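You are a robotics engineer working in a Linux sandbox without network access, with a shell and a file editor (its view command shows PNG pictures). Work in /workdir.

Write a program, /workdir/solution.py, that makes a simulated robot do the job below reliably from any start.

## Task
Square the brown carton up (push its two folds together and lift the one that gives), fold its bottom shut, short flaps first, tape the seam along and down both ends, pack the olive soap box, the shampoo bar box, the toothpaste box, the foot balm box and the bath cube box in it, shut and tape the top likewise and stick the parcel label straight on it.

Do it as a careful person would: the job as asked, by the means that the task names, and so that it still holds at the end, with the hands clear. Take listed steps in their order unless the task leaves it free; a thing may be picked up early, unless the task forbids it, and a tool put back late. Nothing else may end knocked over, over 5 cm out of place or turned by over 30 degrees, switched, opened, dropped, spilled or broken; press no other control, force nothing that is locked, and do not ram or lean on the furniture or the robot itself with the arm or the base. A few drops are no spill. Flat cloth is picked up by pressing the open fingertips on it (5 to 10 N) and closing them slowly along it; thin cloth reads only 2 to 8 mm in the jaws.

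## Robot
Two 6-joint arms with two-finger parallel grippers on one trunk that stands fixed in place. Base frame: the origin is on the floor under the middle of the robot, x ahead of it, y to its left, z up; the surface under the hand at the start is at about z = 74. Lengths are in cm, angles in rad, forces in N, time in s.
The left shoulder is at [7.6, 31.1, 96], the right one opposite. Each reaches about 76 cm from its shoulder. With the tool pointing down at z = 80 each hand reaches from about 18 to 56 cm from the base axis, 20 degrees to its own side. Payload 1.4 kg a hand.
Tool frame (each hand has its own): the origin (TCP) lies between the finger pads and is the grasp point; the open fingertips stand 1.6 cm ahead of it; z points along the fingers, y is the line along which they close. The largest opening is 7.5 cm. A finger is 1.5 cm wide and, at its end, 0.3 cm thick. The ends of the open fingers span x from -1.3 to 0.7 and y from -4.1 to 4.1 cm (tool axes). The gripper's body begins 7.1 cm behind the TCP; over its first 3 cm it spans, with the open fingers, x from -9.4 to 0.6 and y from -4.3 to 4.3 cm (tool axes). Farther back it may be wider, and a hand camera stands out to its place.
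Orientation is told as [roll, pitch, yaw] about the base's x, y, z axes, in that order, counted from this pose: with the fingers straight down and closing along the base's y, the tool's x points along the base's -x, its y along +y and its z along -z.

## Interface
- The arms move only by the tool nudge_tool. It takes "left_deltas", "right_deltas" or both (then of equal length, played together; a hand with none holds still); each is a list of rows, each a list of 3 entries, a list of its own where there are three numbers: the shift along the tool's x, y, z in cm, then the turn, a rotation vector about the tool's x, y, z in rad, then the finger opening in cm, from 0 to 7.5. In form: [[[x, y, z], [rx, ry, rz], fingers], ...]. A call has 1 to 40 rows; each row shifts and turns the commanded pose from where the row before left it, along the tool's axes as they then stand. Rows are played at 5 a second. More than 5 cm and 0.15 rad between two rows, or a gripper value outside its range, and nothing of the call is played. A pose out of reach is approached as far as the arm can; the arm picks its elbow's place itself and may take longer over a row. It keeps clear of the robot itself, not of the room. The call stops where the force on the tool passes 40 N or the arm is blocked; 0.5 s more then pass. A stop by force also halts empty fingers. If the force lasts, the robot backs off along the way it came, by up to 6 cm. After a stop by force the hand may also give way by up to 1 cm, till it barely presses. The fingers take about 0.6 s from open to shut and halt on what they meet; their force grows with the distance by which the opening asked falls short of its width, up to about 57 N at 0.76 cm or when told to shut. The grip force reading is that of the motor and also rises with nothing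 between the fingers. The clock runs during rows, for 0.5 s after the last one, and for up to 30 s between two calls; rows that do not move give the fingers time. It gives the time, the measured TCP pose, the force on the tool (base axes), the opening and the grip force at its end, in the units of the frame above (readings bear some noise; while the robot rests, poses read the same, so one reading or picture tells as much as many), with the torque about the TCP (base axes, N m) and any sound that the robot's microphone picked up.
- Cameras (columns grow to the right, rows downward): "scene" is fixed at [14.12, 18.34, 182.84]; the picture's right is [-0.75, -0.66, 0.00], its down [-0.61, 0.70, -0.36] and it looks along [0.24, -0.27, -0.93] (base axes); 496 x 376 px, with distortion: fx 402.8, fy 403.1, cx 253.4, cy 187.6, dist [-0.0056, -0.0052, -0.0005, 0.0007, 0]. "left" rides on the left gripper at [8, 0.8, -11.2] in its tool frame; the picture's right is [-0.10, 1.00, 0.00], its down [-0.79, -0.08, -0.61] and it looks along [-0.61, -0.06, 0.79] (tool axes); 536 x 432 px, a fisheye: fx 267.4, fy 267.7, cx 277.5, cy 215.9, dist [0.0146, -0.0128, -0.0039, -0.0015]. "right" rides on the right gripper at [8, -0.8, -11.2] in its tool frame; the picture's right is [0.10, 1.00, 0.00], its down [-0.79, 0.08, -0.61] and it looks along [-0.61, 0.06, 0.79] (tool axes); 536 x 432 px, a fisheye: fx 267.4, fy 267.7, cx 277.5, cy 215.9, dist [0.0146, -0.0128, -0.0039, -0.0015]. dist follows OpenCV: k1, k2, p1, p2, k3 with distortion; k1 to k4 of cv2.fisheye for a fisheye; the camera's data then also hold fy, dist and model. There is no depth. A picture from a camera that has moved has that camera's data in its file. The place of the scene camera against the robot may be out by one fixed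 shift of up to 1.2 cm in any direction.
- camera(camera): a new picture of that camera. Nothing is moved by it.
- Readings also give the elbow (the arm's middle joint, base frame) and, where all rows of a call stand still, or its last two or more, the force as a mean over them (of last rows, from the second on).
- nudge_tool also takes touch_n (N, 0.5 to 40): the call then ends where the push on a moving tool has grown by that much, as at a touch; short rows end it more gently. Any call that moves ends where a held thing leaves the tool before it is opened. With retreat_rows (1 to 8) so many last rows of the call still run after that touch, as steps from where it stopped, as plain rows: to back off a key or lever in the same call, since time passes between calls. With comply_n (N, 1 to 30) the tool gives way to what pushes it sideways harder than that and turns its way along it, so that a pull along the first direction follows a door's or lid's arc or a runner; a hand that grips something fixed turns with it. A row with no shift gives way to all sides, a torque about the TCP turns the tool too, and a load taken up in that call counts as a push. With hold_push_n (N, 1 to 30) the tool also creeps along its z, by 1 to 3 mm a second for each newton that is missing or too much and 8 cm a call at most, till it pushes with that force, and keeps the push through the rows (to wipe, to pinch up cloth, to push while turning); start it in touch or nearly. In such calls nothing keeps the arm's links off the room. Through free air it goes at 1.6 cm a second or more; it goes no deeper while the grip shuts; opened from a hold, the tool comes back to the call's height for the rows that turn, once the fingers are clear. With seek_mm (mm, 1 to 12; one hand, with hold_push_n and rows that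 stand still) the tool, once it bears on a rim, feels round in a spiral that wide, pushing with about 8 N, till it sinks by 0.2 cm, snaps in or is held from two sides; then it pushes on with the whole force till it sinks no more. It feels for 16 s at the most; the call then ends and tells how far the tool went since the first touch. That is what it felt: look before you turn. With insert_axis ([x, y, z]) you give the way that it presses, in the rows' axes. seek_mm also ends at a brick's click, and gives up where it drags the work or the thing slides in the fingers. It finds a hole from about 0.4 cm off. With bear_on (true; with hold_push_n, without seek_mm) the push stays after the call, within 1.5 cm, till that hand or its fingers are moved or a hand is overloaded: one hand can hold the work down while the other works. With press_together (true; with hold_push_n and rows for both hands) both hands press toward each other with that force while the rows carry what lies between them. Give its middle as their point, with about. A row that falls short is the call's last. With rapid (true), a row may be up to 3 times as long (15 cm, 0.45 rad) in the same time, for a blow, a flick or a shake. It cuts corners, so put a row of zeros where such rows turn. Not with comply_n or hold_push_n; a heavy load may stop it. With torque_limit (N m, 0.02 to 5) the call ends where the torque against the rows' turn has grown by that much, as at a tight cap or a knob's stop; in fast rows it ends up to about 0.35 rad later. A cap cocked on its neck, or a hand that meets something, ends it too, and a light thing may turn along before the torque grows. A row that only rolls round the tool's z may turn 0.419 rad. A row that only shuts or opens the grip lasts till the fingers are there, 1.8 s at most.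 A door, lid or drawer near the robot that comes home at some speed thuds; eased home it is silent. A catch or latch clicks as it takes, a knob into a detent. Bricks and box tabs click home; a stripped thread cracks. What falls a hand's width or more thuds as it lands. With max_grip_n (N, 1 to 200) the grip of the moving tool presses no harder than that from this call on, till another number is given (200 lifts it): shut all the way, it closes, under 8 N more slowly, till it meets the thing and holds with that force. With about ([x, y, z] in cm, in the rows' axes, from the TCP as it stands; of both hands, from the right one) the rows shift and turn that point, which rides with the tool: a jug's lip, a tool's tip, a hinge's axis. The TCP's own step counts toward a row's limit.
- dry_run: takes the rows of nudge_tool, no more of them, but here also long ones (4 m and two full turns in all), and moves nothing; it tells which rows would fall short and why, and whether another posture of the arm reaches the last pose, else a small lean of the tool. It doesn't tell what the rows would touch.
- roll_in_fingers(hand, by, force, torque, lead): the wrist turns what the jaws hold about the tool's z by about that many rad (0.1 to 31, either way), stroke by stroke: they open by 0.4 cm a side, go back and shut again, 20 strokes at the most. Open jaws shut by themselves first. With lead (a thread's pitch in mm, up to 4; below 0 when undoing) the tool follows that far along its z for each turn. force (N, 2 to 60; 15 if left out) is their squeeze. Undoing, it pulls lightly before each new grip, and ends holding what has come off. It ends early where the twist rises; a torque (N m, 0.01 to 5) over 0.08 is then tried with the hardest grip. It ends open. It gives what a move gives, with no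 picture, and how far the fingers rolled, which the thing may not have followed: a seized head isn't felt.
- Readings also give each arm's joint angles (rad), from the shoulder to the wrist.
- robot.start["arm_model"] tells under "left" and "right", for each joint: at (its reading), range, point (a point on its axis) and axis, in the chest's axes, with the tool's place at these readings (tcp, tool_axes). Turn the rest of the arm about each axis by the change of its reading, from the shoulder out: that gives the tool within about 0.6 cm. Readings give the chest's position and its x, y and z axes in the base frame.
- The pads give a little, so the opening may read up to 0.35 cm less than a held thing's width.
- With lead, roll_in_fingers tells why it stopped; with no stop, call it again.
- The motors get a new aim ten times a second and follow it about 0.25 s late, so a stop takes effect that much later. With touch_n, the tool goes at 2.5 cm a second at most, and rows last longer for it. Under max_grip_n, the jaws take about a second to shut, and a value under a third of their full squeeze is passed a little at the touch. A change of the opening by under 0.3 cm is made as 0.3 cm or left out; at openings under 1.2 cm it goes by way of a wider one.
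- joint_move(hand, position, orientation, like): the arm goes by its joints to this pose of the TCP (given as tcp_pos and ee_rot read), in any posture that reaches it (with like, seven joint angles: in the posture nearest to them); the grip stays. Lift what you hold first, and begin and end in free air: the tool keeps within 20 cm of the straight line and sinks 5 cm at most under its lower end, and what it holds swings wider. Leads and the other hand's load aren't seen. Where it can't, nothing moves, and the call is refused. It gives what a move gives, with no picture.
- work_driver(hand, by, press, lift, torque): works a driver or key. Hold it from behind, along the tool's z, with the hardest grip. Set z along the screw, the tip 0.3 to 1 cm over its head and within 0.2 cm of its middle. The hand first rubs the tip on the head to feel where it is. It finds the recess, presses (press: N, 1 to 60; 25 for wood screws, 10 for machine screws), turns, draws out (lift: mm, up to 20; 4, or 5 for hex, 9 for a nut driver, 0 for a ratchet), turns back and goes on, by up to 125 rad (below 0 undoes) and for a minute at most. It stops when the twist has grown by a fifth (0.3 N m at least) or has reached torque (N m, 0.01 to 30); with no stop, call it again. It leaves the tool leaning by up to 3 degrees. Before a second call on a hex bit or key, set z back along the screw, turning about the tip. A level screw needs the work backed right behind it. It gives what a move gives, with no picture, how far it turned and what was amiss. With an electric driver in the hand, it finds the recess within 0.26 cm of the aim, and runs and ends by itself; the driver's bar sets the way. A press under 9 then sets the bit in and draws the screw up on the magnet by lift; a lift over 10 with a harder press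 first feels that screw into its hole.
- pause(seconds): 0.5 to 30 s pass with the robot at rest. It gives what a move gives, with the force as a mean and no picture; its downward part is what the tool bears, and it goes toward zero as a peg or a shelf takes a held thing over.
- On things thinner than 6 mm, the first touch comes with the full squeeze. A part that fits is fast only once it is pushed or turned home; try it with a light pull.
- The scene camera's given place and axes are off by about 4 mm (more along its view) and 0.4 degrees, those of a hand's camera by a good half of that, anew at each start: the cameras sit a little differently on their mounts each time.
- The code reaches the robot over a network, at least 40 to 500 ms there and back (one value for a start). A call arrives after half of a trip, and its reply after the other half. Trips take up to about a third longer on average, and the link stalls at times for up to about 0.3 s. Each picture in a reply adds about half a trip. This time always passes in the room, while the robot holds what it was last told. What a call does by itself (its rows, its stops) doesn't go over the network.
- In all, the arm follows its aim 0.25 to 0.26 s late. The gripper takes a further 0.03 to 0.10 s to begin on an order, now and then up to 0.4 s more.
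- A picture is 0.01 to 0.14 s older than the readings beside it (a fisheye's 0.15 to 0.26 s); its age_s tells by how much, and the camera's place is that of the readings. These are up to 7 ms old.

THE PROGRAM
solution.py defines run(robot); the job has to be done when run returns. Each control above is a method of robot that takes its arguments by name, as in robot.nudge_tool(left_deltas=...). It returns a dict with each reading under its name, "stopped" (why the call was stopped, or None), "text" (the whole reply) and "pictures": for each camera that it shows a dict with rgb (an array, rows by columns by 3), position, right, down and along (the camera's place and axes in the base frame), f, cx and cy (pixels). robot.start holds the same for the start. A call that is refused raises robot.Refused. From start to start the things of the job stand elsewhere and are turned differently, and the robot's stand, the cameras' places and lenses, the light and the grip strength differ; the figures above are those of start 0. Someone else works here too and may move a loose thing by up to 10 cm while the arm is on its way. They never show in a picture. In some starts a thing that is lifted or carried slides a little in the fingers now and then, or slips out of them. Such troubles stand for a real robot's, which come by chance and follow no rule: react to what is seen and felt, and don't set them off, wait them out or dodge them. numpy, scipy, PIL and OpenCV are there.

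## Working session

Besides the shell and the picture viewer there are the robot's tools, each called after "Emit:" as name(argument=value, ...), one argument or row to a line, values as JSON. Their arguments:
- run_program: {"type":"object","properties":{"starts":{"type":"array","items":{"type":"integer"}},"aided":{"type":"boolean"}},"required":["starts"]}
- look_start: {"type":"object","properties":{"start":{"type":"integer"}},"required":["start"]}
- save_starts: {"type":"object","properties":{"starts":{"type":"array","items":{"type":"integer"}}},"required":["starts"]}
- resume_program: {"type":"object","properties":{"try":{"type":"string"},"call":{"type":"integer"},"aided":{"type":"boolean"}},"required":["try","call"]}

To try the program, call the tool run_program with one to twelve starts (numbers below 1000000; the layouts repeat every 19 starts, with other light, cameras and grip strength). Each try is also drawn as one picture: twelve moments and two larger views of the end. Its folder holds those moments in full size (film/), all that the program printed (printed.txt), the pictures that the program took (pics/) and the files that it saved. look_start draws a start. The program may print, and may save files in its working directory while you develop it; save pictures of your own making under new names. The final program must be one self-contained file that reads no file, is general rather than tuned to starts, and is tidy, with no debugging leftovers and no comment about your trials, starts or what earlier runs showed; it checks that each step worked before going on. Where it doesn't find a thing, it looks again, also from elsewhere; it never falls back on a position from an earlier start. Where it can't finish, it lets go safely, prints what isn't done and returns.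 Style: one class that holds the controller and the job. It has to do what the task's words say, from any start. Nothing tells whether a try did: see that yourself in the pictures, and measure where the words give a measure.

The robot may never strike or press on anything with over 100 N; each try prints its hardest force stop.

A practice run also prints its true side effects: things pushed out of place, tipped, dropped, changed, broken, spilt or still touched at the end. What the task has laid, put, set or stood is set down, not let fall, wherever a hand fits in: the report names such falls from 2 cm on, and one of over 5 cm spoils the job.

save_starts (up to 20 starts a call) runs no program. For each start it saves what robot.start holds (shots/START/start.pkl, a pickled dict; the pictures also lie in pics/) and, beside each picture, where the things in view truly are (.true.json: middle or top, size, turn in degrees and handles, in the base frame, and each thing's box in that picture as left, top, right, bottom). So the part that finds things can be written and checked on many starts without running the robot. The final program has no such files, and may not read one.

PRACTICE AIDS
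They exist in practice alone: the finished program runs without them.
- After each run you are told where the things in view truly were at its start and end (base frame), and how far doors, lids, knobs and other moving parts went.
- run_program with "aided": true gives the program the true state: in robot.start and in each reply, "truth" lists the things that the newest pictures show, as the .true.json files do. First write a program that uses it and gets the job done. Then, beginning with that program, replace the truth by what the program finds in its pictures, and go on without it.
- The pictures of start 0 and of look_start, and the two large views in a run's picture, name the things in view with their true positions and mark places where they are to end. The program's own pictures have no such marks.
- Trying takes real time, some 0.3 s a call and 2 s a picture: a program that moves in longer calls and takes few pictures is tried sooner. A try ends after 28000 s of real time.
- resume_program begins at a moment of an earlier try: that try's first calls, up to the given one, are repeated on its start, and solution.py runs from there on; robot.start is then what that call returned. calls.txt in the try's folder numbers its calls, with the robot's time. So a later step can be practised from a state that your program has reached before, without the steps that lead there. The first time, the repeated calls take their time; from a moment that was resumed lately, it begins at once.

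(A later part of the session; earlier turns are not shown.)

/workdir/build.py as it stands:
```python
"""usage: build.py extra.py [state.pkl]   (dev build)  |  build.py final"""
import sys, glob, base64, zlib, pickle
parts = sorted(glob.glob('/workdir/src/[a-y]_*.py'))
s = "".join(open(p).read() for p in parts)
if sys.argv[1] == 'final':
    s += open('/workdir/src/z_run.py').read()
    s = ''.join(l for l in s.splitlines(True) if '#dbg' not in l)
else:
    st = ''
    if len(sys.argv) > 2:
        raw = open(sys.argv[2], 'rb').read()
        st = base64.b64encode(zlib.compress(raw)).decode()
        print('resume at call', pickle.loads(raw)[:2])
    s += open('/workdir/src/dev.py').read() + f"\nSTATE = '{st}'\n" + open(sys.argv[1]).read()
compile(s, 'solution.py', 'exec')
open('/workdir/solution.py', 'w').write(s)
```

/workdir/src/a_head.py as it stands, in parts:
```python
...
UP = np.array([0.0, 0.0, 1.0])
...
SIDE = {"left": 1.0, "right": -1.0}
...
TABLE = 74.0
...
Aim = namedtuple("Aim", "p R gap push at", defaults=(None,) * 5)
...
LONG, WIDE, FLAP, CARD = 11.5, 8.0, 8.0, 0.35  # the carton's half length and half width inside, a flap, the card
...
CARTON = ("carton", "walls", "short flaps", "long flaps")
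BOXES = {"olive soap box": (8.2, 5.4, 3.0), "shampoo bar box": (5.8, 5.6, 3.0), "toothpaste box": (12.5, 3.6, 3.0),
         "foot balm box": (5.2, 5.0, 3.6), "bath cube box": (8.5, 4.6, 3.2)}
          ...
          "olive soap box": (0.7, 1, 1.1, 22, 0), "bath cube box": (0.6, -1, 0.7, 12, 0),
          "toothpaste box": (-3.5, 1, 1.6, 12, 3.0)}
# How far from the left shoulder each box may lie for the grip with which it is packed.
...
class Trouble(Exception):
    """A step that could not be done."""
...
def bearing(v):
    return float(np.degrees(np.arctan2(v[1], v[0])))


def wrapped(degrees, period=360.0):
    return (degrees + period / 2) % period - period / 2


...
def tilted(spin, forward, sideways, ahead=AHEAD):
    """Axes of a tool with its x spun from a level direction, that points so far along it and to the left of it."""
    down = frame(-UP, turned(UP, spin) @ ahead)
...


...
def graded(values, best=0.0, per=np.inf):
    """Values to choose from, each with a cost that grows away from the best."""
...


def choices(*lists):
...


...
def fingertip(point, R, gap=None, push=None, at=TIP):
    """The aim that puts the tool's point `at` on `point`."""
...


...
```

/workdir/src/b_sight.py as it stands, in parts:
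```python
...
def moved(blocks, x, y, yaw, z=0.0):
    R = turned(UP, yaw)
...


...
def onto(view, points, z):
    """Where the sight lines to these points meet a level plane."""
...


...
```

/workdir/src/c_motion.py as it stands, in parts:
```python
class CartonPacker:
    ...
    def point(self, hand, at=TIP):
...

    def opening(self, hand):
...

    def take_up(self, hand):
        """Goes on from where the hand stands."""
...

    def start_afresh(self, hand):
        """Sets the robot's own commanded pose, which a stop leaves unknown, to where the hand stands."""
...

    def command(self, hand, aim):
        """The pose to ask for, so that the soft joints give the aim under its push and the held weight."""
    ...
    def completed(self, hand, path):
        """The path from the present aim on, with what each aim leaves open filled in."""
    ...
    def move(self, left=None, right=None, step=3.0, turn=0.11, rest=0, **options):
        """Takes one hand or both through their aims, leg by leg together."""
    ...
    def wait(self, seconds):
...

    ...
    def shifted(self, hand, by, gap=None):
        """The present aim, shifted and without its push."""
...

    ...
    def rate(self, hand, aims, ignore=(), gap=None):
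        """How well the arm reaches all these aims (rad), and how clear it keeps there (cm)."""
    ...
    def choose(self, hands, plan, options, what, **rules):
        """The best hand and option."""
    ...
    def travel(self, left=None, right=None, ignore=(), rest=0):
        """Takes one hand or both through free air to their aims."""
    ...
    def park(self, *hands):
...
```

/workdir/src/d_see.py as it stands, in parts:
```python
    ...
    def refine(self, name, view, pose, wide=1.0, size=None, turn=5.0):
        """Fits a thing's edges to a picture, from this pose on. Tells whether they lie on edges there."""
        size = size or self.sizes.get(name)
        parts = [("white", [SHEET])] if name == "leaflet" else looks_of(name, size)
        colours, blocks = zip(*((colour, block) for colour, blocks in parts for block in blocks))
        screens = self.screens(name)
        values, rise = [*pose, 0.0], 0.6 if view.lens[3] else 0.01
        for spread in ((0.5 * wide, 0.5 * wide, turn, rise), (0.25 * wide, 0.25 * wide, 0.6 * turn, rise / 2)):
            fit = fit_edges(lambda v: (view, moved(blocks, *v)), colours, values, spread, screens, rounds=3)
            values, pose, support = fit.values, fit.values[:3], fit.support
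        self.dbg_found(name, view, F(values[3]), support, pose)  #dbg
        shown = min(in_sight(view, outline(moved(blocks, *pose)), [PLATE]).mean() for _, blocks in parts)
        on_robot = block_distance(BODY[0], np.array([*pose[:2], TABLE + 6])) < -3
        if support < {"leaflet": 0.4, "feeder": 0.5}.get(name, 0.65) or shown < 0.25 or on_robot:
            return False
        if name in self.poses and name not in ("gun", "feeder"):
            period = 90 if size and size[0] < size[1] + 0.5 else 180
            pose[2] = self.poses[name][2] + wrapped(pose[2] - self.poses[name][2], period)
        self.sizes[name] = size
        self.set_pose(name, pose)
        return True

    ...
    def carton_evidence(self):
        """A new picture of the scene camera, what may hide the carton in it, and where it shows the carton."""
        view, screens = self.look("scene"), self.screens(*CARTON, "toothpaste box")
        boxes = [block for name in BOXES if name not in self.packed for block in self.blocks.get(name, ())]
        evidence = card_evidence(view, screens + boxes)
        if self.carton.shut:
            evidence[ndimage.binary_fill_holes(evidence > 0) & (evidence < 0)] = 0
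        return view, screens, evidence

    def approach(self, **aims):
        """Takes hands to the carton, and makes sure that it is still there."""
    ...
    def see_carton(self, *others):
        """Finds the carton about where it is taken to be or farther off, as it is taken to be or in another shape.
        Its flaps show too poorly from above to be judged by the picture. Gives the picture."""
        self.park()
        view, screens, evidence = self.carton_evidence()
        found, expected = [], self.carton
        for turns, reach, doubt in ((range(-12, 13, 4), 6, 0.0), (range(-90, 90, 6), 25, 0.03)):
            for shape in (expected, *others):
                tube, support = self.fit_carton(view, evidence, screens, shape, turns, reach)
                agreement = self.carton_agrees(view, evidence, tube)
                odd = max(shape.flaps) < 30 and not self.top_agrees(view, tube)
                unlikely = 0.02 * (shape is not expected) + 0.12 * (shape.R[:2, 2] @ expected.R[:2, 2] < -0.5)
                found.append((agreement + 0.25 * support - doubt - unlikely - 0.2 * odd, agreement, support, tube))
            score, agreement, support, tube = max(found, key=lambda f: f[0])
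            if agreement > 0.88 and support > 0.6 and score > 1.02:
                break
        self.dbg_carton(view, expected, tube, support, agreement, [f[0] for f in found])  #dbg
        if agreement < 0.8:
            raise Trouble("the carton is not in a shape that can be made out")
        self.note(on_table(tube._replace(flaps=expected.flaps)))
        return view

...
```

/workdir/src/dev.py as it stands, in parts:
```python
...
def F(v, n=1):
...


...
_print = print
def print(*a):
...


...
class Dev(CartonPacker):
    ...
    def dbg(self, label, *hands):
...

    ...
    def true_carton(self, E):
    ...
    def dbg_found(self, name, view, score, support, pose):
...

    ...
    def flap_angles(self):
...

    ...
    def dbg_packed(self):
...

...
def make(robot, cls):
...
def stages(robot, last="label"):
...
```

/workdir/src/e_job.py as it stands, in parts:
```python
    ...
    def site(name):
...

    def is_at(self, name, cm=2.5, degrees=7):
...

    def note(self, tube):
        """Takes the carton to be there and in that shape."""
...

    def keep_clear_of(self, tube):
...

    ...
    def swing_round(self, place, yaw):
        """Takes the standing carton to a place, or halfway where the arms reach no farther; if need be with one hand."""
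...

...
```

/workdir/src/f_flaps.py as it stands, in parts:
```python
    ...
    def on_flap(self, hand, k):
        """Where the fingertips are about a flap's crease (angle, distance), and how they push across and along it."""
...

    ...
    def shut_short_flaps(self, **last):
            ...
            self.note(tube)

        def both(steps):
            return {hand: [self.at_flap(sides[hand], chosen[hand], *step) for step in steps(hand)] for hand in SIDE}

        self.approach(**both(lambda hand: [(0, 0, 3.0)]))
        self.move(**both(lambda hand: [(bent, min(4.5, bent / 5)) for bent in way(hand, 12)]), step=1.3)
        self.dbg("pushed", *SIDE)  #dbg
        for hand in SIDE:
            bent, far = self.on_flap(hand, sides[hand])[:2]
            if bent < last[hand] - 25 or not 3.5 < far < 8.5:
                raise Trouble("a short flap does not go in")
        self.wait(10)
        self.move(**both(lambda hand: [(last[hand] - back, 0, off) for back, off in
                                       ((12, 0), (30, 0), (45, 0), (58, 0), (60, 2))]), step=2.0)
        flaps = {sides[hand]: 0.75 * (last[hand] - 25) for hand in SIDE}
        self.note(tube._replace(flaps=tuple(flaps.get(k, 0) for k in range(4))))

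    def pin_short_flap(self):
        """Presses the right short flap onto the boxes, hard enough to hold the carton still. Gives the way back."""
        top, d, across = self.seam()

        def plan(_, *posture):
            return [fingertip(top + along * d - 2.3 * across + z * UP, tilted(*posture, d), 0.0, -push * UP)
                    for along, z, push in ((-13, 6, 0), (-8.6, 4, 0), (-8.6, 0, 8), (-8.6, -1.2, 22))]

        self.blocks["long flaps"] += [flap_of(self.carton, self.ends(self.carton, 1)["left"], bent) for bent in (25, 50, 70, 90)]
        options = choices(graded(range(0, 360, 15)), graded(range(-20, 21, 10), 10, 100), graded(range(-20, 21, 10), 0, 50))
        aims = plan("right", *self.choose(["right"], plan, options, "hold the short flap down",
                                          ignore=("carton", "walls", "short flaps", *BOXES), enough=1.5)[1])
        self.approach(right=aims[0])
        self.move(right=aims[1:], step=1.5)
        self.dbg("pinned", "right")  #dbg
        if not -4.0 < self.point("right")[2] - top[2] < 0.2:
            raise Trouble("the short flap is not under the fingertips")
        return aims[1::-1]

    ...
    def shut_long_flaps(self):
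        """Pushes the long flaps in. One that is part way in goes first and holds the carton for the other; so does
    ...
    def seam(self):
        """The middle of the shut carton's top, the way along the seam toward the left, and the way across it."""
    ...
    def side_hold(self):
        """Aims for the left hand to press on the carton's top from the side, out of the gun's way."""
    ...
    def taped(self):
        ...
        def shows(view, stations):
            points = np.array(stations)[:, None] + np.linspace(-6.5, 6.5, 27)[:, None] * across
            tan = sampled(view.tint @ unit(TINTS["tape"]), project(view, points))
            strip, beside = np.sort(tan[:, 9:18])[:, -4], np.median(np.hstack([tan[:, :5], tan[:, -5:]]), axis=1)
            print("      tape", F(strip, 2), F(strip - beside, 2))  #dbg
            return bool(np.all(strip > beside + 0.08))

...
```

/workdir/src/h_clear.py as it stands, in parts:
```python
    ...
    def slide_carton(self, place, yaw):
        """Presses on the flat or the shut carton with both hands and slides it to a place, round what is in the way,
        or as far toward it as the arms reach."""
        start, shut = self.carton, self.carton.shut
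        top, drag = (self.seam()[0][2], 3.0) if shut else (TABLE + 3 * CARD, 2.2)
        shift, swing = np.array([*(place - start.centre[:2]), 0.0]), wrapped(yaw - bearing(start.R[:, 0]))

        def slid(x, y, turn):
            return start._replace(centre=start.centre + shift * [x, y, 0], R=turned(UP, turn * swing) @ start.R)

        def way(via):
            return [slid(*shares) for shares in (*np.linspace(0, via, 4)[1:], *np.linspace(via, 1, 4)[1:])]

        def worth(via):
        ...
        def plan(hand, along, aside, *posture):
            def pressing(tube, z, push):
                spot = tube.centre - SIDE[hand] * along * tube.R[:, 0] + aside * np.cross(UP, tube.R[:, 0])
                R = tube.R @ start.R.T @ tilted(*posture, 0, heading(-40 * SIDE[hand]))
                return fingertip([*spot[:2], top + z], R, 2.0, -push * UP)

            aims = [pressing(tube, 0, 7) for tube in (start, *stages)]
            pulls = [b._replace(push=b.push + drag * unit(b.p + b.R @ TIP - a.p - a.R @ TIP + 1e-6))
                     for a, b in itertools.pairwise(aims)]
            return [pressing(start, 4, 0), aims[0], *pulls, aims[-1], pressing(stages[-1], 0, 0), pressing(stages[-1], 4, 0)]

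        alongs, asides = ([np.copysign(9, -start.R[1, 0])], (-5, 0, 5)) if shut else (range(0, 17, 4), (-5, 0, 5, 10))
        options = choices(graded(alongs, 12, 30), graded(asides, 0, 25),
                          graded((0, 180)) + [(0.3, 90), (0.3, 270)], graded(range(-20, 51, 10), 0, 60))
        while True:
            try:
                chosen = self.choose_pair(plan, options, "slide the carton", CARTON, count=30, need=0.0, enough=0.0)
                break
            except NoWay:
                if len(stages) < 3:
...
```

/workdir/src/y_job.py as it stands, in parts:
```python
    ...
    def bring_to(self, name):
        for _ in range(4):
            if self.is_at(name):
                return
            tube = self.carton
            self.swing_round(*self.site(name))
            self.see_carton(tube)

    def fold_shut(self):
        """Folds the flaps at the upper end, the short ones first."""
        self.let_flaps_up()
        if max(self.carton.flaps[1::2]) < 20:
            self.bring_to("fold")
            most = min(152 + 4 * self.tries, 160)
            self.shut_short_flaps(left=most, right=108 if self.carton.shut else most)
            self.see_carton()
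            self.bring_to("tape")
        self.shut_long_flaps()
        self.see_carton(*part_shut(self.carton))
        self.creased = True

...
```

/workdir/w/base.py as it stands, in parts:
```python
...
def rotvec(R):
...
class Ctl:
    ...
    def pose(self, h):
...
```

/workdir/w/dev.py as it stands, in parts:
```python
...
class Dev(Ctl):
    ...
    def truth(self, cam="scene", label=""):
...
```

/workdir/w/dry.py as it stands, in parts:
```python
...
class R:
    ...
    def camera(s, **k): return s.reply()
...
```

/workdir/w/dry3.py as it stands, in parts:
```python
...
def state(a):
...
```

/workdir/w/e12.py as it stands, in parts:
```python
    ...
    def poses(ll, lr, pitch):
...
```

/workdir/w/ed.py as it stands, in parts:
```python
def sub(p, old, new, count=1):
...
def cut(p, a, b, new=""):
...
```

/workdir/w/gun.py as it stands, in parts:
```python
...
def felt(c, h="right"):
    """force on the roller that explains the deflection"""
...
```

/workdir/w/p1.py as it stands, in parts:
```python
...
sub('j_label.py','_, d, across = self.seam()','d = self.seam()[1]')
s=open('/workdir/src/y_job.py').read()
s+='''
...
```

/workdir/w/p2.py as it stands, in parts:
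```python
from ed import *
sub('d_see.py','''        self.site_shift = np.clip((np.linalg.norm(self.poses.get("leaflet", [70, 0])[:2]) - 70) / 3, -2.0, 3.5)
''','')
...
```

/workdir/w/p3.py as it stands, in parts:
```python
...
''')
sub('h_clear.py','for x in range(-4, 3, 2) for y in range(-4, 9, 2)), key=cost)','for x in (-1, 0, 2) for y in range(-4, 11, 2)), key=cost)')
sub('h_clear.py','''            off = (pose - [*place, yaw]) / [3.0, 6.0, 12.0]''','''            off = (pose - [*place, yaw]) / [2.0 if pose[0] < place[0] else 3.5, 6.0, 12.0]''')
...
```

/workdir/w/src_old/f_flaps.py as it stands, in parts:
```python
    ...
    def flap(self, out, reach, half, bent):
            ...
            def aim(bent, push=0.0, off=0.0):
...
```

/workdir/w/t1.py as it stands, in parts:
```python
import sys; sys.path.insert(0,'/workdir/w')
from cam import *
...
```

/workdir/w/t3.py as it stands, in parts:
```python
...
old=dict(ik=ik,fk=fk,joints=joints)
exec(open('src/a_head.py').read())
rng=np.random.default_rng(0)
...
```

```bash
cd /workdir && cat > w/ed102.py <<'E'
import sys; sys.path.insert(0,'/workdir/w')
from ed import *
sub('d_see.py','if agreement < 0.8:','if agreement < 0.68:')
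sub('d_see.py','boxes = [block for name in BOXES if name not in self.packed for block in self.blocks.get(name, ())]',
 'boxes = [block for name in (*BOXES, "label") if name not in self.packed for block in self.blocks.get(name, ())]')
sub('d_see.py','''        self.dbg_found(name, view, F(values[3]), support, pose)  #dbg
''','''        if abs(values[3]) > 1.0:
            top = moved(blocks, *values)[-1].centre
            pose[:2] += (onto(view, top, top[2] - 0.8 * values[3]) - top)[:2]
        self.dbg_found(name, view, F(values[3]), support, pose)  #dbg
''')
sub('a_head.py','"toothpaste box": (-3.5, 1,','"toothpaste box": (-3.7, 1,')
sub('f_flaps.py','strip > beside + 0.08','strip > beside + 0.05')
cut('f_flaps.py','''        for hand in SIDE:
            bent, far = self.on_flap(hand, sides[hand])[:2]''','    def pin_short_flap','''        state = {hand: self.on_flap(hand, sides[hand]) for hand in SIDE}
        short = [hand for hand, (bent, far, *_) in state.items() if bent < last[hand] - 25 or not 3.5 < far < 8.5]
        last.update({hand: max(state[hand][0], 60) for hand in short})
        self.wait(0.5 if short else 10)
        self.move(**both(lambda hand: [(last[hand] - back, 0, off) for back, off in
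                                       ((12, 0), (30, 0), (45, 0), (58, 0), (60, 2))]), step=2.0)
        flaps = {sides[hand]: 0.75 * (last[hand] - 25) for hand in SIDE}
        self.note(tube._replace(flaps=tuple(flaps.get(k, 0) for k in range(4))))
        if short:
            raise Trouble("a short flap does not go in")

    def tuck_in(self):
        """Drags the box that lies on the others toward the right end, from under the left short flap."""
        top, d, across = self.seam()

        def plan(_, *posture):
            return [fingertip(top + along * d + 3.4 * across + z * UP, tilted(*posture, d), 0.0, push) for along, z, push in
                    ((1, 10, None), (1.5, -1.5, None), (1.5, -3.3, -5 * UP), (-1.3, -3.3, -5 * UP - 2.5 * d),
                     (-1.3, -1.5, None), (0.5, 3, None), (0.5, 10, None))]

        options = choices(graded(range(0, 360, 15)), graded(range(-30, 31, 10), 0, 50), graded(range(-20, 21, 10), 0, 50))
        hand, option = self.choose(SIDE, plan, options, "shift the box in the carton", ignore=("carton", *BOXES), need=-0.5)
        aims = plan(hand, *option)
        self.approach(**{hand: aims[0]})
        self.move(**{hand: aims[1:]}, step=1.2)
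        self.dbg("tucked", hand); self.dbg_packed()  #dbg
        self.see_carton()

''')
sub('y_job.py','''            self.bring_to("fold")
            most''','''            self.bring_to("fold")
            if self.carton.shut and 50 < max(self.carton.flaps) < 80:
                with contextlib.suppress(NoWay):
                    self.tuck_in()
            most''')
sub('y_job.py','''            self.bring_to("tape")
        self.shut_long_flaps()''','''            self.bring_to("tape")
        elif min(self.carton.flaps) > 30 and not self.is_at("tape", 4, 12):
            self.bring_to("tape")
        self.shut_long_flaps()''')
sub('y_job.py','''            self.swing_round(*self.site(name))
''','''            (self.slide_carton if min(tube.flaps) > 30 else self.swing_round)(*self.site(name))
''')
sub('h_clear.py','''        start, shut = self.carton, self.carton.shut
        top, drag = (self.seam()[0][2], 3.0) if shut else (TABLE + 3 * CARD, 2.2)
        shift, swing = np.array([*(place - start.centre[:2]), 0.0]), wrapped(yaw - bearing(start.R[:, 0]))''',
'''        start, shut = self.carton, self.carton.shear > 10
        top, drag, over = (self.seam()[0][2], 3.0, 7) if shut else (TABLE + 3 * CARD, 2.2, 4)
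        shift, swing = np.array([*(place - start.centre[:2]), 0.0]), wrapped(yaw - bearing(start.R[:, 0]), 180)''')
sub('h_clear.py','return [pressing(start, 4, 0), aims[0], *pulls, aims[-1], pressing(stages[-1], 0, 0), pressing(stages[-1], 4, 0)]',
 'return [pressing(start, over, 0), aims[0], *pulls, aims[-1], *(pressing(stages[-1], z, 0) for z in (0, over))]')
sub('h_clear.py','''([np.copysign(9, -start.R[1, 0])], (-5, 0, 5)) if shut''','''([np.copysign(9, -start.R[1, 0])], (-5, 5)) if shut''')
E
python3 w/ed102.py && cat > w/e54.py <<'E'
def run(robot):
    c, stage = make(robot, Dev)
    c.last = robot.start
    c.stage = "probe"
    c.note(c.carton._replace(flaps=(90, 90, 90, 90)))
    c.poses["gun"] = c.poses["gun"]
    steady = c.side_hold()
    top, d, n = c.seam()
    c.take_up("right")
    c.aim["left"] = c.completed("left", steady[1])[-1]
    c.sent["left"] = c.command("left", c.aim["left"])
    def tell(w):
        p = c.point("left") - top
        T = c.truth(quiet=True).get("brown carton", {})
        _print(w, c.robot.n, F([p @ d, p @ n, p[2]], 2), "f", F(c.felt("left")), c.last["left_ft_force"], c.opening("left"), T.get("centre"), T.get("tilt"), c.flap_angles())
    _print("z axis", F(steady[1].R[:, 2] @ np.column_stack([d, n, UP]), 2), "x axis", F(steady[1].R[:, 0] @ np.column_stack([d, n, UP]), 2))
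    tell("start")
    c.robot.camera(camera="left"); c.robot.camera(camera="right"); c.robot.camera(camera="scene")
    for z in (0, 1, 2, 3):
        c.move(left=Aim(steady[1].p + z * UP, steady[1].R, 0.0), rest=1)
        tell(z)
    c.robot.camera(camera="left"); c.robot.camera(camera="scene")
    for z in (1, 2, 3):
        c.move(left=c.shifted("left", -c.aim["left"].R[:, 2]), rest=1)
        tell(("back", z))
    c.robot.camera(camera="left")
E
python3 build.py w/e54.py runs/101_start302/state_fold2.pkl
```

```text
resume at call (469, 'fold2')
```

Emit:
resume_program(
  try="101_start302",
  call=519,
  aided=true,
)

```text
start 302: the program ran to its end; ended at 1340 s after 13 calls; force stops 0; side effects: tape gun is still touched; picture: runs/102_start302/film.png
truly, at the start (base frame, cm): brown carton middle [44.0, -7.0, 74.2], turned -90.0 degrees; olive soap box middle [37.2, 25.6, 75.5], turned -82.0 degrees; brown carton inside top [39.5, -7.0, 82.3], turned -90.0 degrees; shampoo bar box middle [47.0, 14.9, 75.5], turned 52.0 degrees; toothpaste box middle [51.0, 26.6, 75.5], turned 82.0 degrees; foot balm box middle [61.7, 2.4, 75.8], turned -160.0 degrees; bath cube box middle [64.6, 19.1, 75.6], turned -110.0 degrees; parcel label middle [66.0, -35.0, 81.5], turned -90.0 degrees; blue tape gun middle [46.9, -48.6, 76.9], turned 10.0 degrees; brown carton right bottom flap middle [35.3, -26.5, 74.5], turned to -0.0 degrees (shut 90.0, open 0.0); brown carton right wall middle [44.0, -26.5, 74.5], turned to 2.0 degrees (shut 90.0, open 0.0); brown carton back bottom flap middle [34.9, -23.0, 75.1], turned to 0.0 degrees (shut 90.0, open 0.0); brown carton back wall middle [44.0, -23.0, 75.1], turned to 178.0 degrees (shut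 90.0, open 0.0); brown carton back top flap middle [53.1, -23.0, 75.1], turned to 0.0 degrees (shut 90.0, open 0.0); label feeder middle [68.6, -35.0, 77.7], turned -90.0 degrees
truly, at the end (base frame, cm): brown carton middle [46.4, 3.8, 74.2], turned -27.0 degrees; parcel label middle [66.0, -35.0, 81.5], turned -90.0 degrees; brown carton front top flap middle [48.6, 8.3, 78.2], turned to 90.3 degrees (shut 90.0, open 0.0); brown carton back top flap middle [48.7, 8.3, 86.5], turned to 90.3 degrees (shut 90.0, open 0.0); brown carton left top flap middle [41.4, 11.0, 82.4], turned to 97.0 degrees (shut 90.0, open 0.0); blue tape gun middle [19.8, 7.6, 95.7], turned -33.0 degrees; brown carton back wall middle [46.4, 3.8, 90.5], turned to 90.3 degrees (shut 90.0, open 0.0); brown carton left wall middle [35.9, 9.0, 82.4], turned to 89.7 degrees (shut 90.0, open 0.0); brown carton left bottom flap middle [37.5, 3.0, 82.4], turned to 89.7 degrees (shut 90.0, open 0.0); brown carton back bottom flap middle [44.1, -0.7, 86.5], turned to 90.0 degrees (shut 90.0, open 0.0); leaflet middle [85.4, -3.0, 87.3], turned -90.0 degrees
truly, parts that move: brown carton right bottom flap turns from 90 (shut) to 0 (open) degrees: -0 at the start, -0 to 161.8 on the way, 89.7 at the end; brown carton right wall turns from 90 (shut) to 0 (open) degrees: 2 at the start, 2 to 133.5 on the way, 89.7 at the end; brown carton back bottom flap turns from 90 (shut) to 0 (open) degrees: 0 at the start, -5.7 to 90.8 on the way, 90 at the end; brown carton back wall turns from 90 (shut) to 0 (open) degrees: 178 at the start, 46.5 to 178 on the way, 90.3 at the end; brown carton back top flap turns from 90 (shut) to 0 (open) degrees: 0 at the start, -7.5 to 90.3 on the way, 90.3 at the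 end; brown carton left bottom flap turns from 90 (shut) to 0 (open) degrees: 0 at the start, -0.2 to 161 on the way, 89.7 at the end; brown carton front bottom flap turns from 90 (shut) to 0 (open) degrees: 0 at the start, -4.3 to 90.8 on the way, 90 at the end; brown carton left wall turns from 90 (shut) to 0 (open) degrees: 2 at the start, 2 to 133.5 on the way, 89.7 at the end
z axis (-0.22 -0.50 -0.84) x axis (-0.13 0.87 -0.48)
start 469 (0.73 6.74 -0.36) f (-11.4 22.6 -33.6) [-0.2, 1.7, 17.1] 0.0 [44.7, 0.2, 79.2] 90 ftf=90 ltf=99 btf=90 [44.7, 0.2, 79.2]
0 473 (3.11 17.74 -6.91) f (0.2 7.6 1.2) [-2.4, 0.5, 1.2] 0.0 [46.4, 3.8, 74.2] 0 ftf=90 ltf=97 btf=90 [46.4, 3.8, 74.2]
1 474 (3.58 17.92 -7.78) f (1.3 8.8 6.3) [-1.3, -0.8, -0.1] 0.0 [46.4, 3.8, 74.2] 0 ftf=90 ltf=97 btf=90 [46.4, 3.8, 74.2]
2 475 (3.08 18.70 -6.69) f (1.3 7.6 5.1) [-1.8, 0.4, 0.2] 0.0 [46.4, 3.8, 74.2] 0 ftf=90 ltf=97 btf=90 [46.4, 3.8, 74.2]
3 476 (3.02 19.43 -6.23) f (1.6 7.1 5.6) [-1.2, -0.2, -0.7] 0.0 [46.4, 3.8, 74.2] 0 ftf=90 ltf=97 btf=90 [46.4, 3.8, 74.2]
('back', 1) 479 (3.23 19.76 -5.81) f (1.8 7.7 7.0) [-0.9, 0.5, 0.2] 0.0 [46.4, 3.8, 74.2] 0 ftf=90 ltf=97 btf=90 [46.4, 3.8, 74.2]
('back', 2) 480 (3.43 20.16 -5.14) f (2.1 7.8 7.6) [0.5, 0.9, -0.7] 0.0 [46.4, 3.8, 74.2] 0 ftf=90 btf=90 ltf=97 [46.4, 3.8, 74.2]
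('back', 3) 481 (3.55 20.53 -4.13) f (2.0 7.8 7.5) [-0.8, 0.4, -0.4] 0.0 [46.4, 3.8, 74.2] 0 ftf=90 btf=90 ltf=97 [46.4, 3.8, 74.2]
```

```bash
cd /workdir && python3 - <<'E'
s=open('w/e54.py').read()
s=s.replace('''    steady = c.side_hold()
    top, d, n = c.seam()
''','''    top, d, n = c.seam()
    Rn = c.pose("left")[1]
    posture = min(itertools.product(range(0, 360, 45), range(0, 46, 15), range(-45, 46, 15)), key=lambda o: np.linalg.norm(rotvec(tilted(*o, -n).T @ Rn)))
    along = min((-3, 0, 3), key=lambda a: abs(a - (c.point("left") - top) @ d))
    _print(posture, along, np.linalg.norm(rotvec(tilted(*posture, -n).T @ Rn)))
    steady = [fingertip(top + along * d + 6.3 * n + z * UP, tilted(*posture, -n), 0.0, -push * UP) for z, push in ((3, 0), (0, 16))]
''').replace("for z in (0, 1, 2, 3):","for z in (3,):").replace("rest=1)\n        tell(z)","rest=0)\n        tell(z)")
open('w/e54.py','w').write(s)
E
python3 build.py w/e54.py runs/101_start302/state_fold2.pkl
```

```text
resume at call (469, 'fold2')
```

Emit:
resume_program(
  try="101_start302",
  call=519,
  aided=true,
)

```text
start 302: the program ran to its end; ended at 1337 s after 10 calls; force stops 0; side effects: kit carton front top is still touched; tape gun is still touched; picture: runs/103_start302/film.png
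truly, at the start (base frame, cm): brown carton middle [44.0, -7.0, 74.2], turned -90.0 degrees; olive soap box middle [37.2, 25.6, 75.5], turned -82.0 degrees; brown carton inside top [39.5, -7.0, 82.3], turned -90.0 degrees; shampoo bar box middle [47.0, 14.9, 75.5], turned 52.0 degrees; toothpaste box middle [51.0, 26.6, 75.5], turned 82.0 degrees; foot balm box middle [61.7, 2.4, 75.8], turned -160.0 degrees; bath cube box middle [64.6, 19.1, 75.6], turned -110.0 degrees; parcel label middle [66.0, -35.0, 81.5], turned -90.0 degrees; blue tape gun middle [46.9, -48.6, 76.9], turned 10.0 degrees; brown carton right bottom flap middle [35.3, -26.5, 74.5], turned to -0.0 degrees (shut 90.0, open 0.0); brown carton right wall middle [44.0, -26.5, 74.5], turned to 2.0 degrees (shut 90.0, open 0.0); brown carton back bottom flap middle [34.9, -23.0, 75.1], turned to 0.0 degrees (shut 90.0, open 0.0); brown carton back wall middle [44.0, -23.0, 75.1], turned to 178.0 degrees (shut 90.0, open 0.0); brown carton back top flap middle [53.1, -23.0, 75.1], turned to 0.0 degrees (shut 90.0, open 0.0); label feeder middle [68.6, -35.0, 77.7], turned -90.0 degrees
truly, at the end (base frame, cm): brown carton middle [45.1, 2.8, 82.0], turned -34.0 degrees; parcel label middle [66.0, -35.0, 81.5], turned -90.0 degrees; brown carton front top flap middle [42.3, -1.2, 86.3], turned to 90.3 degrees (shut 90.0, open 0.0); blue tape gun middle [19.8, 7.6, 95.7], turned -33.0 degrees; brown carton left top flap middle [33.8, -0.2, 84.6], turned to 98.6 degrees (shut 90.0, open 0.0); brown carton back top flap middle [37.8, -8.0, 84.8], turned to 90.3 degrees (shut 90.0, open 0.0); brown carton left wall middle [30.9, 2.7, 80.6], turned to 89.7 degrees (shut 90.0, open 0.0); brown carton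 back wall middle [36.1, -10.6, 79.1], turned to 90.3 degrees (shut 90.0, open 0.0); leaflet middle [85.4, -3.0, 87.3], turned -90.0 degrees
truly, parts that move: brown carton right bottom flap turns from 90 (shut) to 0 (open) degrees: -0 at the start, -0 to -0 on the way, -0 at the end; brown carton right wall turns from 90 (shut) to 0 (open) degrees: 2 at the start, 2 to 2 on the way, 2 at the end; brown carton back bottom flap turns from 90 (shut) to 0 (open) degrees: 0 at the start, 0 to 0 on the way, 0 at the end; brown carton back wall turns from 90 (shut) to 0 (open) degrees: 178 at the start, 90.3 to 178 on the way, 90.3 at the end; brown carton back top flap turns from 90 (shut) to 0 (open) degrees: 0 at the start, 0 to 90.3 on the way, 90.3 at the end; brown carton front top flap turns from 90 (shut) to 0 (open) degrees: 90.3 at the start, 90.3 to 90.3 on the way, 90.3 at the end; brown carton left top flap turns from 90 (shut) to 0 (open) degrees: 98.6 at the start, 98.6 to 98.6 on the way, 98.6 at the end; brown carton left wall turns from 90 (shut) to 0 (open) degrees: 89.7 at the start, 89.7 to 89.7 on the way, 89.7 at the end
(315, 45, 30) 0 0.0430652841698454
z axis (-0.35 -0.71 -0.61) x axis (0.86 -0.50 0.08)
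start 469 (0.73 6.74 -0.36) f (0.4 -2.9 -16.0) [-0.2, 1.7, 17.1] 0.0 [44.7, 0.2, 79.2] 90 ftf=90 ltf=99 btf=90 [44.7, 0.2, 79.2]
3 473 (0.76 6.43 0.66) f (0.7 1.7 3.7) [0.5, -0.7, -3.6] 0.0 [44.6, 0.3, 79.8] 92 ftf=90 ltf=99 btf=90 [44.6, 0.3, 79.8]
('back', 1) 476 (1.05 6.71 1.52) f (1.0 2.2 4.1) [-1.7, -1.5, -4.2] 0.04 [44.5, 0.7, 80.8] 95 ftf=90 ltf=99 btf=90 [44.5, 0.7, 80.8]
('back', 2) 477 (1.44 7.63 2.03) f (0.9 1.7 4.1) [-2.8, -0.5, -5.1] 0.04 [44.8, 1.8, 81.3] 97 ftf=90 ltf=99 btf=90 [44.8, 1.8, 81.3]
('back', 3) 478 (1.79 8.31 2.66) f (1.0 1.5 4.3) [-0.1, -0.9, -4.9] 0.04 [45.1, 2.8, 82.0] 100 ftf=90 ltf=99 btf=90 [45.1, 2.8, 82.0]
```

```bash
cd /workdir && ls runs/103_start302/pics && python3 - <<'E'
import cv2,glob,numpy as np
fs=sorted(glob.glob('runs/103_start302/pics/*left.png'))
print(fs)
ims=[cv2.resize(cv2.imread(f)[130:330,170:400],None,fx=2.2,fy=2.2,interpolation=cv2.INTER_CUBIC) for f in fs[-3:]]
cv2.imwrite('w/m.png',np.hstack(ims))
E
```

```text
575_left.json
575_left.png
576_right.json
576_right.png
577_scene.json
577_scene.png
579_left.json
579_left.png
580_scene.json
580_scene.png
584_left.json
584_left.png
['runs/103_start302/pics/575_left.png', 'runs/103_start302/pics/579_left.png', 'runs/103_start302/pics/584_left.png']
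```

View /workdir/w/m.png

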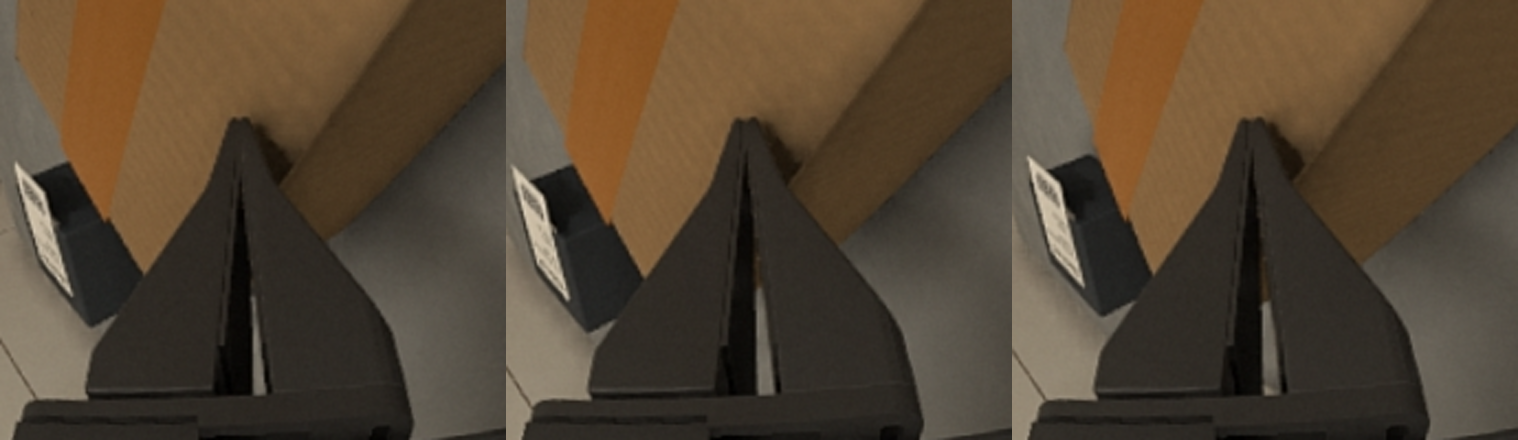

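```bash
cd /workdir && python3 - <<'E'
s=open('w/e54.py').read()
a=s.index('    c.robot.camera(camera="left"); c.robot.camera(camera="right")')
s=s[:a]+'''    c.move(left=steady[0]._replace(gap=1.5))
    tell("up, opening")
    for z in (1, 2):
        c.move(left=c.shifted("left", 2 * UP), rest=1)
        tell(("up", z))
'''
open('w/e54.py','w').write(s)
E
python3 build.py w/e54.py runs/101_start302/state_fold2.pkl
```

```text
resume at call (469, 'fold2')
```

Emit:
resume_program(
  try="101_start302",
  call=519,
  aided=true,
)

```text
start 302: the program ran to its end; ended at 1333 s after 3 calls; force stops 0; side effects: kit carton front top is still touched; tape gun is still touched; picture: runs/104_start302/film.png
truly, at the start (base frame, cm): brown carton middle [44.0, -7.0, 74.2], turned -90.0 degrees; olive soap box middle [37.2, 25.6, 75.5], turned -82.0 degrees; brown carton inside top [39.5, -7.0, 82.3], turned -90.0 degrees; shampoo bar box middle [47.0, 14.9, 75.5], turned 52.0 degrees; toothpaste box middle [51.0, 26.6, 75.5], turned 82.0 degrees; foot balm box middle [61.7, 2.4, 75.8], turned -160.0 degrees; bath cube box middle [64.6, 19.1, 75.6], turned -110.0 degrees; parcel label middle [66.0, -35.0, 81.5], turned -90.0 degrees; blue tape gun middle [46.9, -48.6, 76.9], turned 10.0 degrees; brown carton right bottom flap middle [35.3, -26.5, 74.5], turned to -0.0 degrees (shut 90.0, open 0.0); brown carton right wall middle [44.0, -26.5, 74.5], turned to 2.0 degrees (shut 90.0, open 0.0); brown carton back bottom flap middle [34.9, -23.0, 75.1], turned to 0.0 degrees (shut 90.0, open 0.0); brown carton back wall middle [44.0, -23.0, 75.1], turned to 178.0 degrees (shut 90.0, open 0.0); brown carton back top flap middle [53.1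, -23.0, 75.1], turned to 0.0 degrees (shut 90.0, open 0.0); label feeder middle [68.6, -35.0, 77.7], turned -90.0 degrees
truly, at the end (base frame, cm): brown carton middle [45.3, 1.8, 83.7], turned -33.0 degrees; parcel label middle [66.0, -35.0, 81.5], turned -90.0 degrees; brown carton front top flap middle [42.3, -2.6, 87.4], turned to 90.3 degrees (shut 90.0, open 0.0); blue tape gun middle [19.8, 7.6, 95.7], turned -33.0 degrees; brown carton left top flap middle [34.0, -1.5, 85.2], turned to 98.6 degrees (shut 90.0, open 0.0); brown carton back top flap middle [38.1, -9.3, 85.0], turned to 90.3 degrees (shut 90.0, open 0.0); brown carton left wall middle [31.2, 1.6, 81.3], turned to 89.7 degrees (shut 90.0, open 0.0); brown carton left bottom flap middle [35.4, 0.6, 76.8], turned to 89.7 degrees (shut 90.0, open 0.0); brown carton back wall middle [36.8, -11.3, 79.0], turned to 90.3 degrees (shut 90.0, open 0.0); leaflet middle [85.4, -3.0, 87.3], turned -90.0 degrees
truly, parts that move: brown carton right bottom flap turns from 90 (shut) to 0 (open) degrees: -0 at the start, -0 to -0 on the way, -0 at the end; brown carton right wall turns from 90 (shut) to 0 (open) degrees: 2 at the start, 2 to 2 on the way, 2 at the end; brown carton back bottom flap turns from 90 (shut) to 0 (open) degrees: 0 at the start, 0 to 0 on the way, 0 at the end; brown carton back wall turns from 90 (shut) to 0 (open) degrees: 178 at the start, 90.3 to 178 on the way, 90.3 at the end; brown carton back top flap turns from 90 (shut) to 0 (open) degrees: 0 at the start, 0 to 90.3 on the way, 90.3 at the end; brown carton front top flap turns from 90 (shut) to 0 (open) degrees: 90.3 at the start, 90.3 to 90.3 on the way, 90.3 at the end; brown carton left top flap turns from 90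 (shut) to 0 (open) degrees: 98.6 at the start, 98.6 to 98.6 on the way, 98.6 at the end; brown carton left wall turns from 90 (shut) to 0 (open) degrees: 89.7 at the start, 89.7 to 89.7 on the way, 89.7 at the end
(315, 45, 30) 0 0.0430652841698454
z axis (-0.35 -0.71 -0.61) x axis (0.86 -0.50 0.08)
start 469 (0.73 6.74 -0.36) f (0.4 -2.9 -16.0) [-0.2, 1.7, 17.1] 0.0 [44.7, 0.2, 79.2] 90 ftf=90 ltf=99 btf=90 [44.7, 0.2, 79.2]
up, opening 470 (0.72 6.24 1.12) f (1.2 1.3 2.8) [3.1, -1.0, -5.0] 1.52 [44.5, 0.5, 79.6] 91 ftf=90 ltf=99 btf=90 [44.5, 0.5, 79.6]
('up', 1) 471 (0.71 6.36 2.81) f (0.9 1.4 3.5) [0.0, 0.3, -4.7] 1.52 [44.8, 1.2, 81.5] 98 ftf=90 ltf=99 btf=90 [44.8, 1.2, 81.5]
('up', 2) 472 (0.71 6.49 4.67) f (1.0 0.9 3.7) [-0.4, 0.3, -3.8] 1.52 [45.3, 1.8, 83.7] 107 ftf=90 ltf=99 btf=90 [45.3, 1.8, 83.7]
```

```bash
cd /workdir && python3 - <<'E'
s=open('w/e54.py').read()
a=s.index('    c.move(left=steady[0]._replace(gap=1.5))')
s=s[:a].replace("_print(posture","print(posture").replace('_print("z axis"','print("z axis"')+'''    c.keep_clear_of(c.carton._replace(flaps=(90, 50, 90, 50)))
    c.move(left=steady[0]); c.park("left")
    c.robot.camera(camera="scene")
    c.note(c.true_carton(c.carton)._replace(flaps=(90, 90, 90, 90)))
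    c.note(c.carton._replace(centre=c.carton.centre + [0.3, -0.1, 0]))
    top, d, n = c.seam()
    for force in (12, 16, 20, 24, 28):
        for posture in ((315, 45, 30), (315, 45, 0), (0, 45, 0), (315, 30, 30), (270, 45, 0)):
            aims = [fingertip(top + 6.0 * n + z * UP, tilted(*posture, -n), 0.0, -push * UP) for z, push in ((3, 0), (0, force))]
            if c.rate("left", aims, CARTON)[1] < 0:
                continue
            c.travel(left=aims[0], ignore=CARTON)
            c.move(left=aims[1], step=1.2)
            for k in (1, -1, 1, -1):
                c.move(left=aims[1]._replace(push=aims[1].push + 2 * k * d + 1.5 * k * n), rest=8)
            low = (c.point("left") - top)[2]
            c.move(left=aims[0])
            high = (c.point("left") - top)[2]
            _print(force, posture, F([low, high], 2))
            if high < 1.6:
                return
'''
open('w/e55.py','w').write(s)
E
python3 build.py w/e55.py runs/101_start302/state_fold2.pkl
```

```text
resume at call (469, 'fold2')
```

Emit:
resume_program(
  try="101_start302",
  call=519,
  aided=true,
)

```text
start 302: the program ran to its end; ended at 1390 s after 24 calls; force stops 0; side effects: kit carton front top is still touched; tape gun is still touched; picture: runs/105_start302/film.png
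truly, at the start (base frame, cm): brown carton middle [44.0, -7.0, 74.2], turned -90.0 degrees; olive soap box middle [37.2, 25.6, 75.5], turned -82.0 degrees; brown carton inside top [39.5, -7.0, 82.3], turned -90.0 degrees; shampoo bar box middle [47.0, 14.9, 75.5], turned 52.0 degrees; toothpaste box middle [51.0, 26.6, 75.5], turned 82.0 degrees; foot balm box middle [61.7, 2.4, 75.8], turned -160.0 degrees; bath cube box middle [64.6, 19.1, 75.6], turned -110.0 degrees; parcel label middle [66.0, -35.0, 81.5], turned -90.0 degrees; blue tape gun middle [46.9, -48.6, 76.9], turned 10.0 degrees; brown carton right bottom flap middle [35.3, -26.5, 74.5], turned to -0.0 degrees (shut 90.0, open 0.0); brown carton right wall middle [44.0, -26.5, 74.5], turned to 2.0 degrees (shut 90.0, open 0.0); brown carton back bottom flap middle [34.9, -23.0, 75.1], turned to 0.0 degrees (shut 90.0, open 0.0); brown carton back wall middle [44.0, -23.0, 75.1], turned to 178.0 degrees (shut 90.0, open 0.0); brown carton back top flap middle [53.1, -23.0, 75.1], turned to 0.0 degrees (shut 90.0, open 0.0); label feeder middle [68.6, -35.0, 77.7], turned -90.0 degrees
truly, at the end (base frame, cm): brown carton middle [50.2, 13.1, 80.3], turned -21.0 degrees; brown carton inside top [47.4, 5.7, 75.3], turned -21.0 degrees; parcel label middle [66.0, -35.0, 81.5], turned -90.0 degrees; brown carton front top flap middle [48.7, 9.0, 85.1], turned to 90.2 degrees (shut 90.0, open 0.0); blue tape gun middle [19.7, 7.7, 95.8], turned -33.0 degrees; brown carton left top flap middle [40.1, 7.9, 83.9], turned to 97.8 degrees (shut 90.0, open 0.0); brown carton back top flap middle [45.8, 1.3, 84.5], turned to 90.2 degrees (shut 90.0, open 0.0); brown carton left wall middle [36.4, 9.6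, 79.8], turned to 89.7 degrees (shut 90.0, open 0.0); brown carton left bottom flap middle [40.3, 8.4, 75.1], turned to 89.7 degrees (shut 90.0, open 0.0); brown carton back wall middle [44.5, -2.2, 79.2], turned to 90.3 degrees (shut 90.0, open 0.0); leaflet middle [85.4, -3.0, 87.3], turned -90.0 degrees
truly, parts that move: brown carton right bottom flap turns from 90 (shut) to 0 (open) degrees: -0 at the start, -0 to -0 on the way, -0 at the end; brown carton right wall turns from 90 (shut) to 0 (open) degrees: 2 at the start, 2 to 2 on the way, 2 at the end; brown carton back bottom flap turns from 90 (shut) to 0 (open) degrees: 0 at the start, 0 to 0 on the way, 0 at the end; brown carton back wall turns from 90 (shut) to 0 (open) degrees: 178 at the start, 90.3 to 178 on the way, 90.3 at the end; brown carton back top flap turns from 90 (shut) to 0 (open) degrees: 0 at the start, 0 to 90.3 on the way, 90.2 at the end; brown carton front top flap turns from 90 (shut) to 0 (open) degrees: 90.3 at the start, 90.2 to 90.3 on the way, 90.2 at the end; brown carton left top flap turns from 90 (shut) to 0 (open) degrees: 98.6 at the start, 97.8 to 98.6 on the way, 97.8 at the end; brown carton left wall turns from 90 (shut) to 0 (open) degrees: 89.7 at the start, 89.7 to 89.7 on the way, 89.7 at the end
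start 469 (0.73 6.74 -0.36) f (0.4 -2.9 -16.0) [-0.2, 1.7, 17.1] 0.0 [44.7, 0.2, 79.2] 90 ftf=90 ltf=99 btf=90 [44.7, 0.2, 79.2]
12 (315, 45, 30) (-0.30 2.50)
12 (315, 30, 30) (-0.31 2.29)
16 (315, 45, 30) (-0.41 1.06)
```

```bash
cd /workdir && python3 - <<'E'
s=open('w/e55.py').read()
s=s.replace('''    c.robot.camera(camera="scene")
    c.note(c.true''','''    c.start_afresh("right"); c.move(right=c.shifted("right", 14 * UP, 0.0)); c.park("right")
    c.robot.camera(camera="scene")
    c.note(c.true''')
s=s.replace("for force in (12, 16, 20, 24, 28):","for force in (14, 17, 20, 24, 28):")
s=s.replace("((315, 45, 30), (315, 45, 0), (0, 45, 0), (315, 30, 30), (270, 45, 0))","((0, 0, 0), (180, 25, 0), (0, 45, 0), (0, 45, 30), (315, 45, 0), (315, 30, 30), (270, 45, 0), (270, 45, 30))")
s=s.replace("rest=8)","rest=3)")
open('w/e55.py','w').write(s)
E
python3 build.py w/e55.py runs/101_start302/state_fold2.pkl
```

```text
resume at call (469, 'fold2')
```

Emit:
resume_program(
  try="101_start302",
  call=519,
  aided=true,
)

```text
start 302: the program ran to its end; ended at 1737 s after 181 calls; force stops 0; side effects: tape gun is still touched; picture: runs/106_start302/film.png
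truly, at the start (base frame, cm): brown carton middle [44.0, -7.0, 74.2], turned -90.0 degrees; olive soap box middle [37.2, 25.6, 75.5], turned -82.0 degrees; brown carton inside top [39.5, -7.0, 82.3], turned -90.0 degrees; shampoo bar box middle [47.0, 14.9, 75.5], turned 52.0 degrees; toothpaste box middle [51.0, 26.6, 75.5], turned 82.0 degrees; foot balm box middle [61.7, 2.4, 75.8], turned -160.0 degrees; bath cube box middle [64.6, 19.1, 75.6], turned -110.0 degrees; parcel label middle [66.0, -35.0, 81.5], turned -90.0 degrees; blue tape gun middle [46.9, -48.6, 76.9], turned 10.0 degrees; brown carton right bottom flap middle [35.3, -26.5, 74.5], turned to -0.0 degrees (shut 90.0, open 0.0); brown carton right wall middle [44.0, -26.5, 74.5], turned to 2.0 degrees (shut 90.0, open 0.0); brown carton back bottom flap middle [34.9, -23.0, 75.1], turned to 0.0 degrees (shut 90.0, open 0.0); brown carton back wall middle [44.0, -23.0, 75.1], turned to 178.0 degrees (shut 90.0, open 0.0); brown carton back top flap middle [53.1, -23.0, 75.1], turned to 0.0 degrees (shut 90.0, open 0.0); label feeder middle [68.6, -35.0, 77.7], turned -90.0 degrees
truly, at the end (base frame, cm): brown carton middle [50.5, 12.8, 79.2], turned -21.0 degrees; brown carton inside top [47.6, 5.1, 74.8], turned -21.0 degrees; parcel label middle [66.0, -35.0, 81.5], turned -90.0 degrees; brown carton front top flap middle [49.0, 9.0, 84.3], turned to 90.3 degrees (shut 90.0, open 0.0); blue tape gun middle [10.9, -52.7, 103.7], turned 110.0 degrees; brown carton left top flap middle [40.4, 7.8, 83.4], turned to 97.7 degrees (shut 90.0, open 0.0); brown carton back top flap middle [46.1, 1.2, 84.3], turned to 89.8 degrees (shut 90.0, open 0.0); brown carton left wall middle [36.6,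 9.2, 79.2], turned to 89.8 degrees (shut 90.0, open 0.0); brown carton left bottom flap middle [40.5, 7.8, 74.5], turned to 89.7 degrees (shut 90.0, open 0.0); brown carton back wall middle [44.7, -2.6, 79.2], turned to 90.2 degrees (shut 90.0, open 0.0); leaflet middle [85.4, -3.0, 87.3], turned -90.0 degrees
truly, parts that move: brown carton right bottom flap turns from 90 (shut) to 0 (open) degrees: -0 at the start, -0 to -0 on the way, -0 at the end; brown carton right wall turns from 90 (shut) to 0 (open) degrees: 2 at the start, 2 to 2 on the way, 2 at the end; brown carton back bottom flap turns from 90 (shut) to 0 (open) degrees: 0 at the start, 0 to 0 on the way, 0 at the end; brown carton back wall turns from 90 (shut) to 0 (open) degrees: 178 at the start, 90.2 to 178 on the way, 90.2 at the end; brown carton back top flap turns from 90 (shut) to 0 (open) degrees: 0 at the start, 0 to 90.3 on the way, 89.8 at the end; brown carton front top flap turns from 90 (shut) to 0 (open) degrees: 90.3 at the start, 90.2 to 90.3 on the way, 90.3 at the end; brown carton left top flap turns from 90 (shut) to 0 (open) degrees: 98.6 at the start, 97.7 to 98.6 on the way, 97.7 at the end; brown carton left wall turns from 90 (shut) to 0 (open) degrees: 89.7 at the start, 89.7 to 89.8 on the way, 89.8 at the end
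start 469 (0.73 6.74 -0.36) f (0.4 -2.9 -16.0) [-0.2, 1.7, 17.1] 0.0 [44.7, 0.2, 79.2] 90 ftf=90 ltf=99 btf=90 [44.7, 0.2, 79.2]
14 (0, 0, 0) (-0.24 2.04)
14 (180, 25, 0) (0.10 2.60)
14 (0, 45, 30) (-0.24 2.77)
14 (315, 30, 30) (-0.33 2.66)
14 (270, 45, 30) (0.05 2.39)
17 (0, 0, 0) (-0.30 2.56)
17 (180, 25, 0) (0.07 2.58)
17 (0, 45, 30) (-0.30 2.69)
17 (315, 30, 30) (-0.39 2.84)
17 (270, 45, 30) (-0.01 2.60)
20 (0, 0, 0) (-0.33 2.46)
20 (180, 25, 0) (-0.00 2.88)
20 (0, 45, 30) (-0.36 2.74)
20 (315, 30, 30) (-0.43 2.54)
20 (270, 45, 30) (-0.07 2.52)
24 (0, 0, 0) (-0.40 2.55)
24 (180, 25, 0) (-0.04 2.30)
24 (0, 45, 30) (-0.37 2.85)
24 (315, 30, 30) (-0.49 2.49)
24 (270, 45, 30) (-0.13 2.69)
28 (0, 0, 0) (-0.54 2.57)
28 (180, 25, 0) (-0.32 2.25)
28 (0, 45, 30) (-0.36 2.56)
28 (315, 30, 30) (-0.48 2.19)
28 (270, 45, 30) (-0.14 2.60)
```

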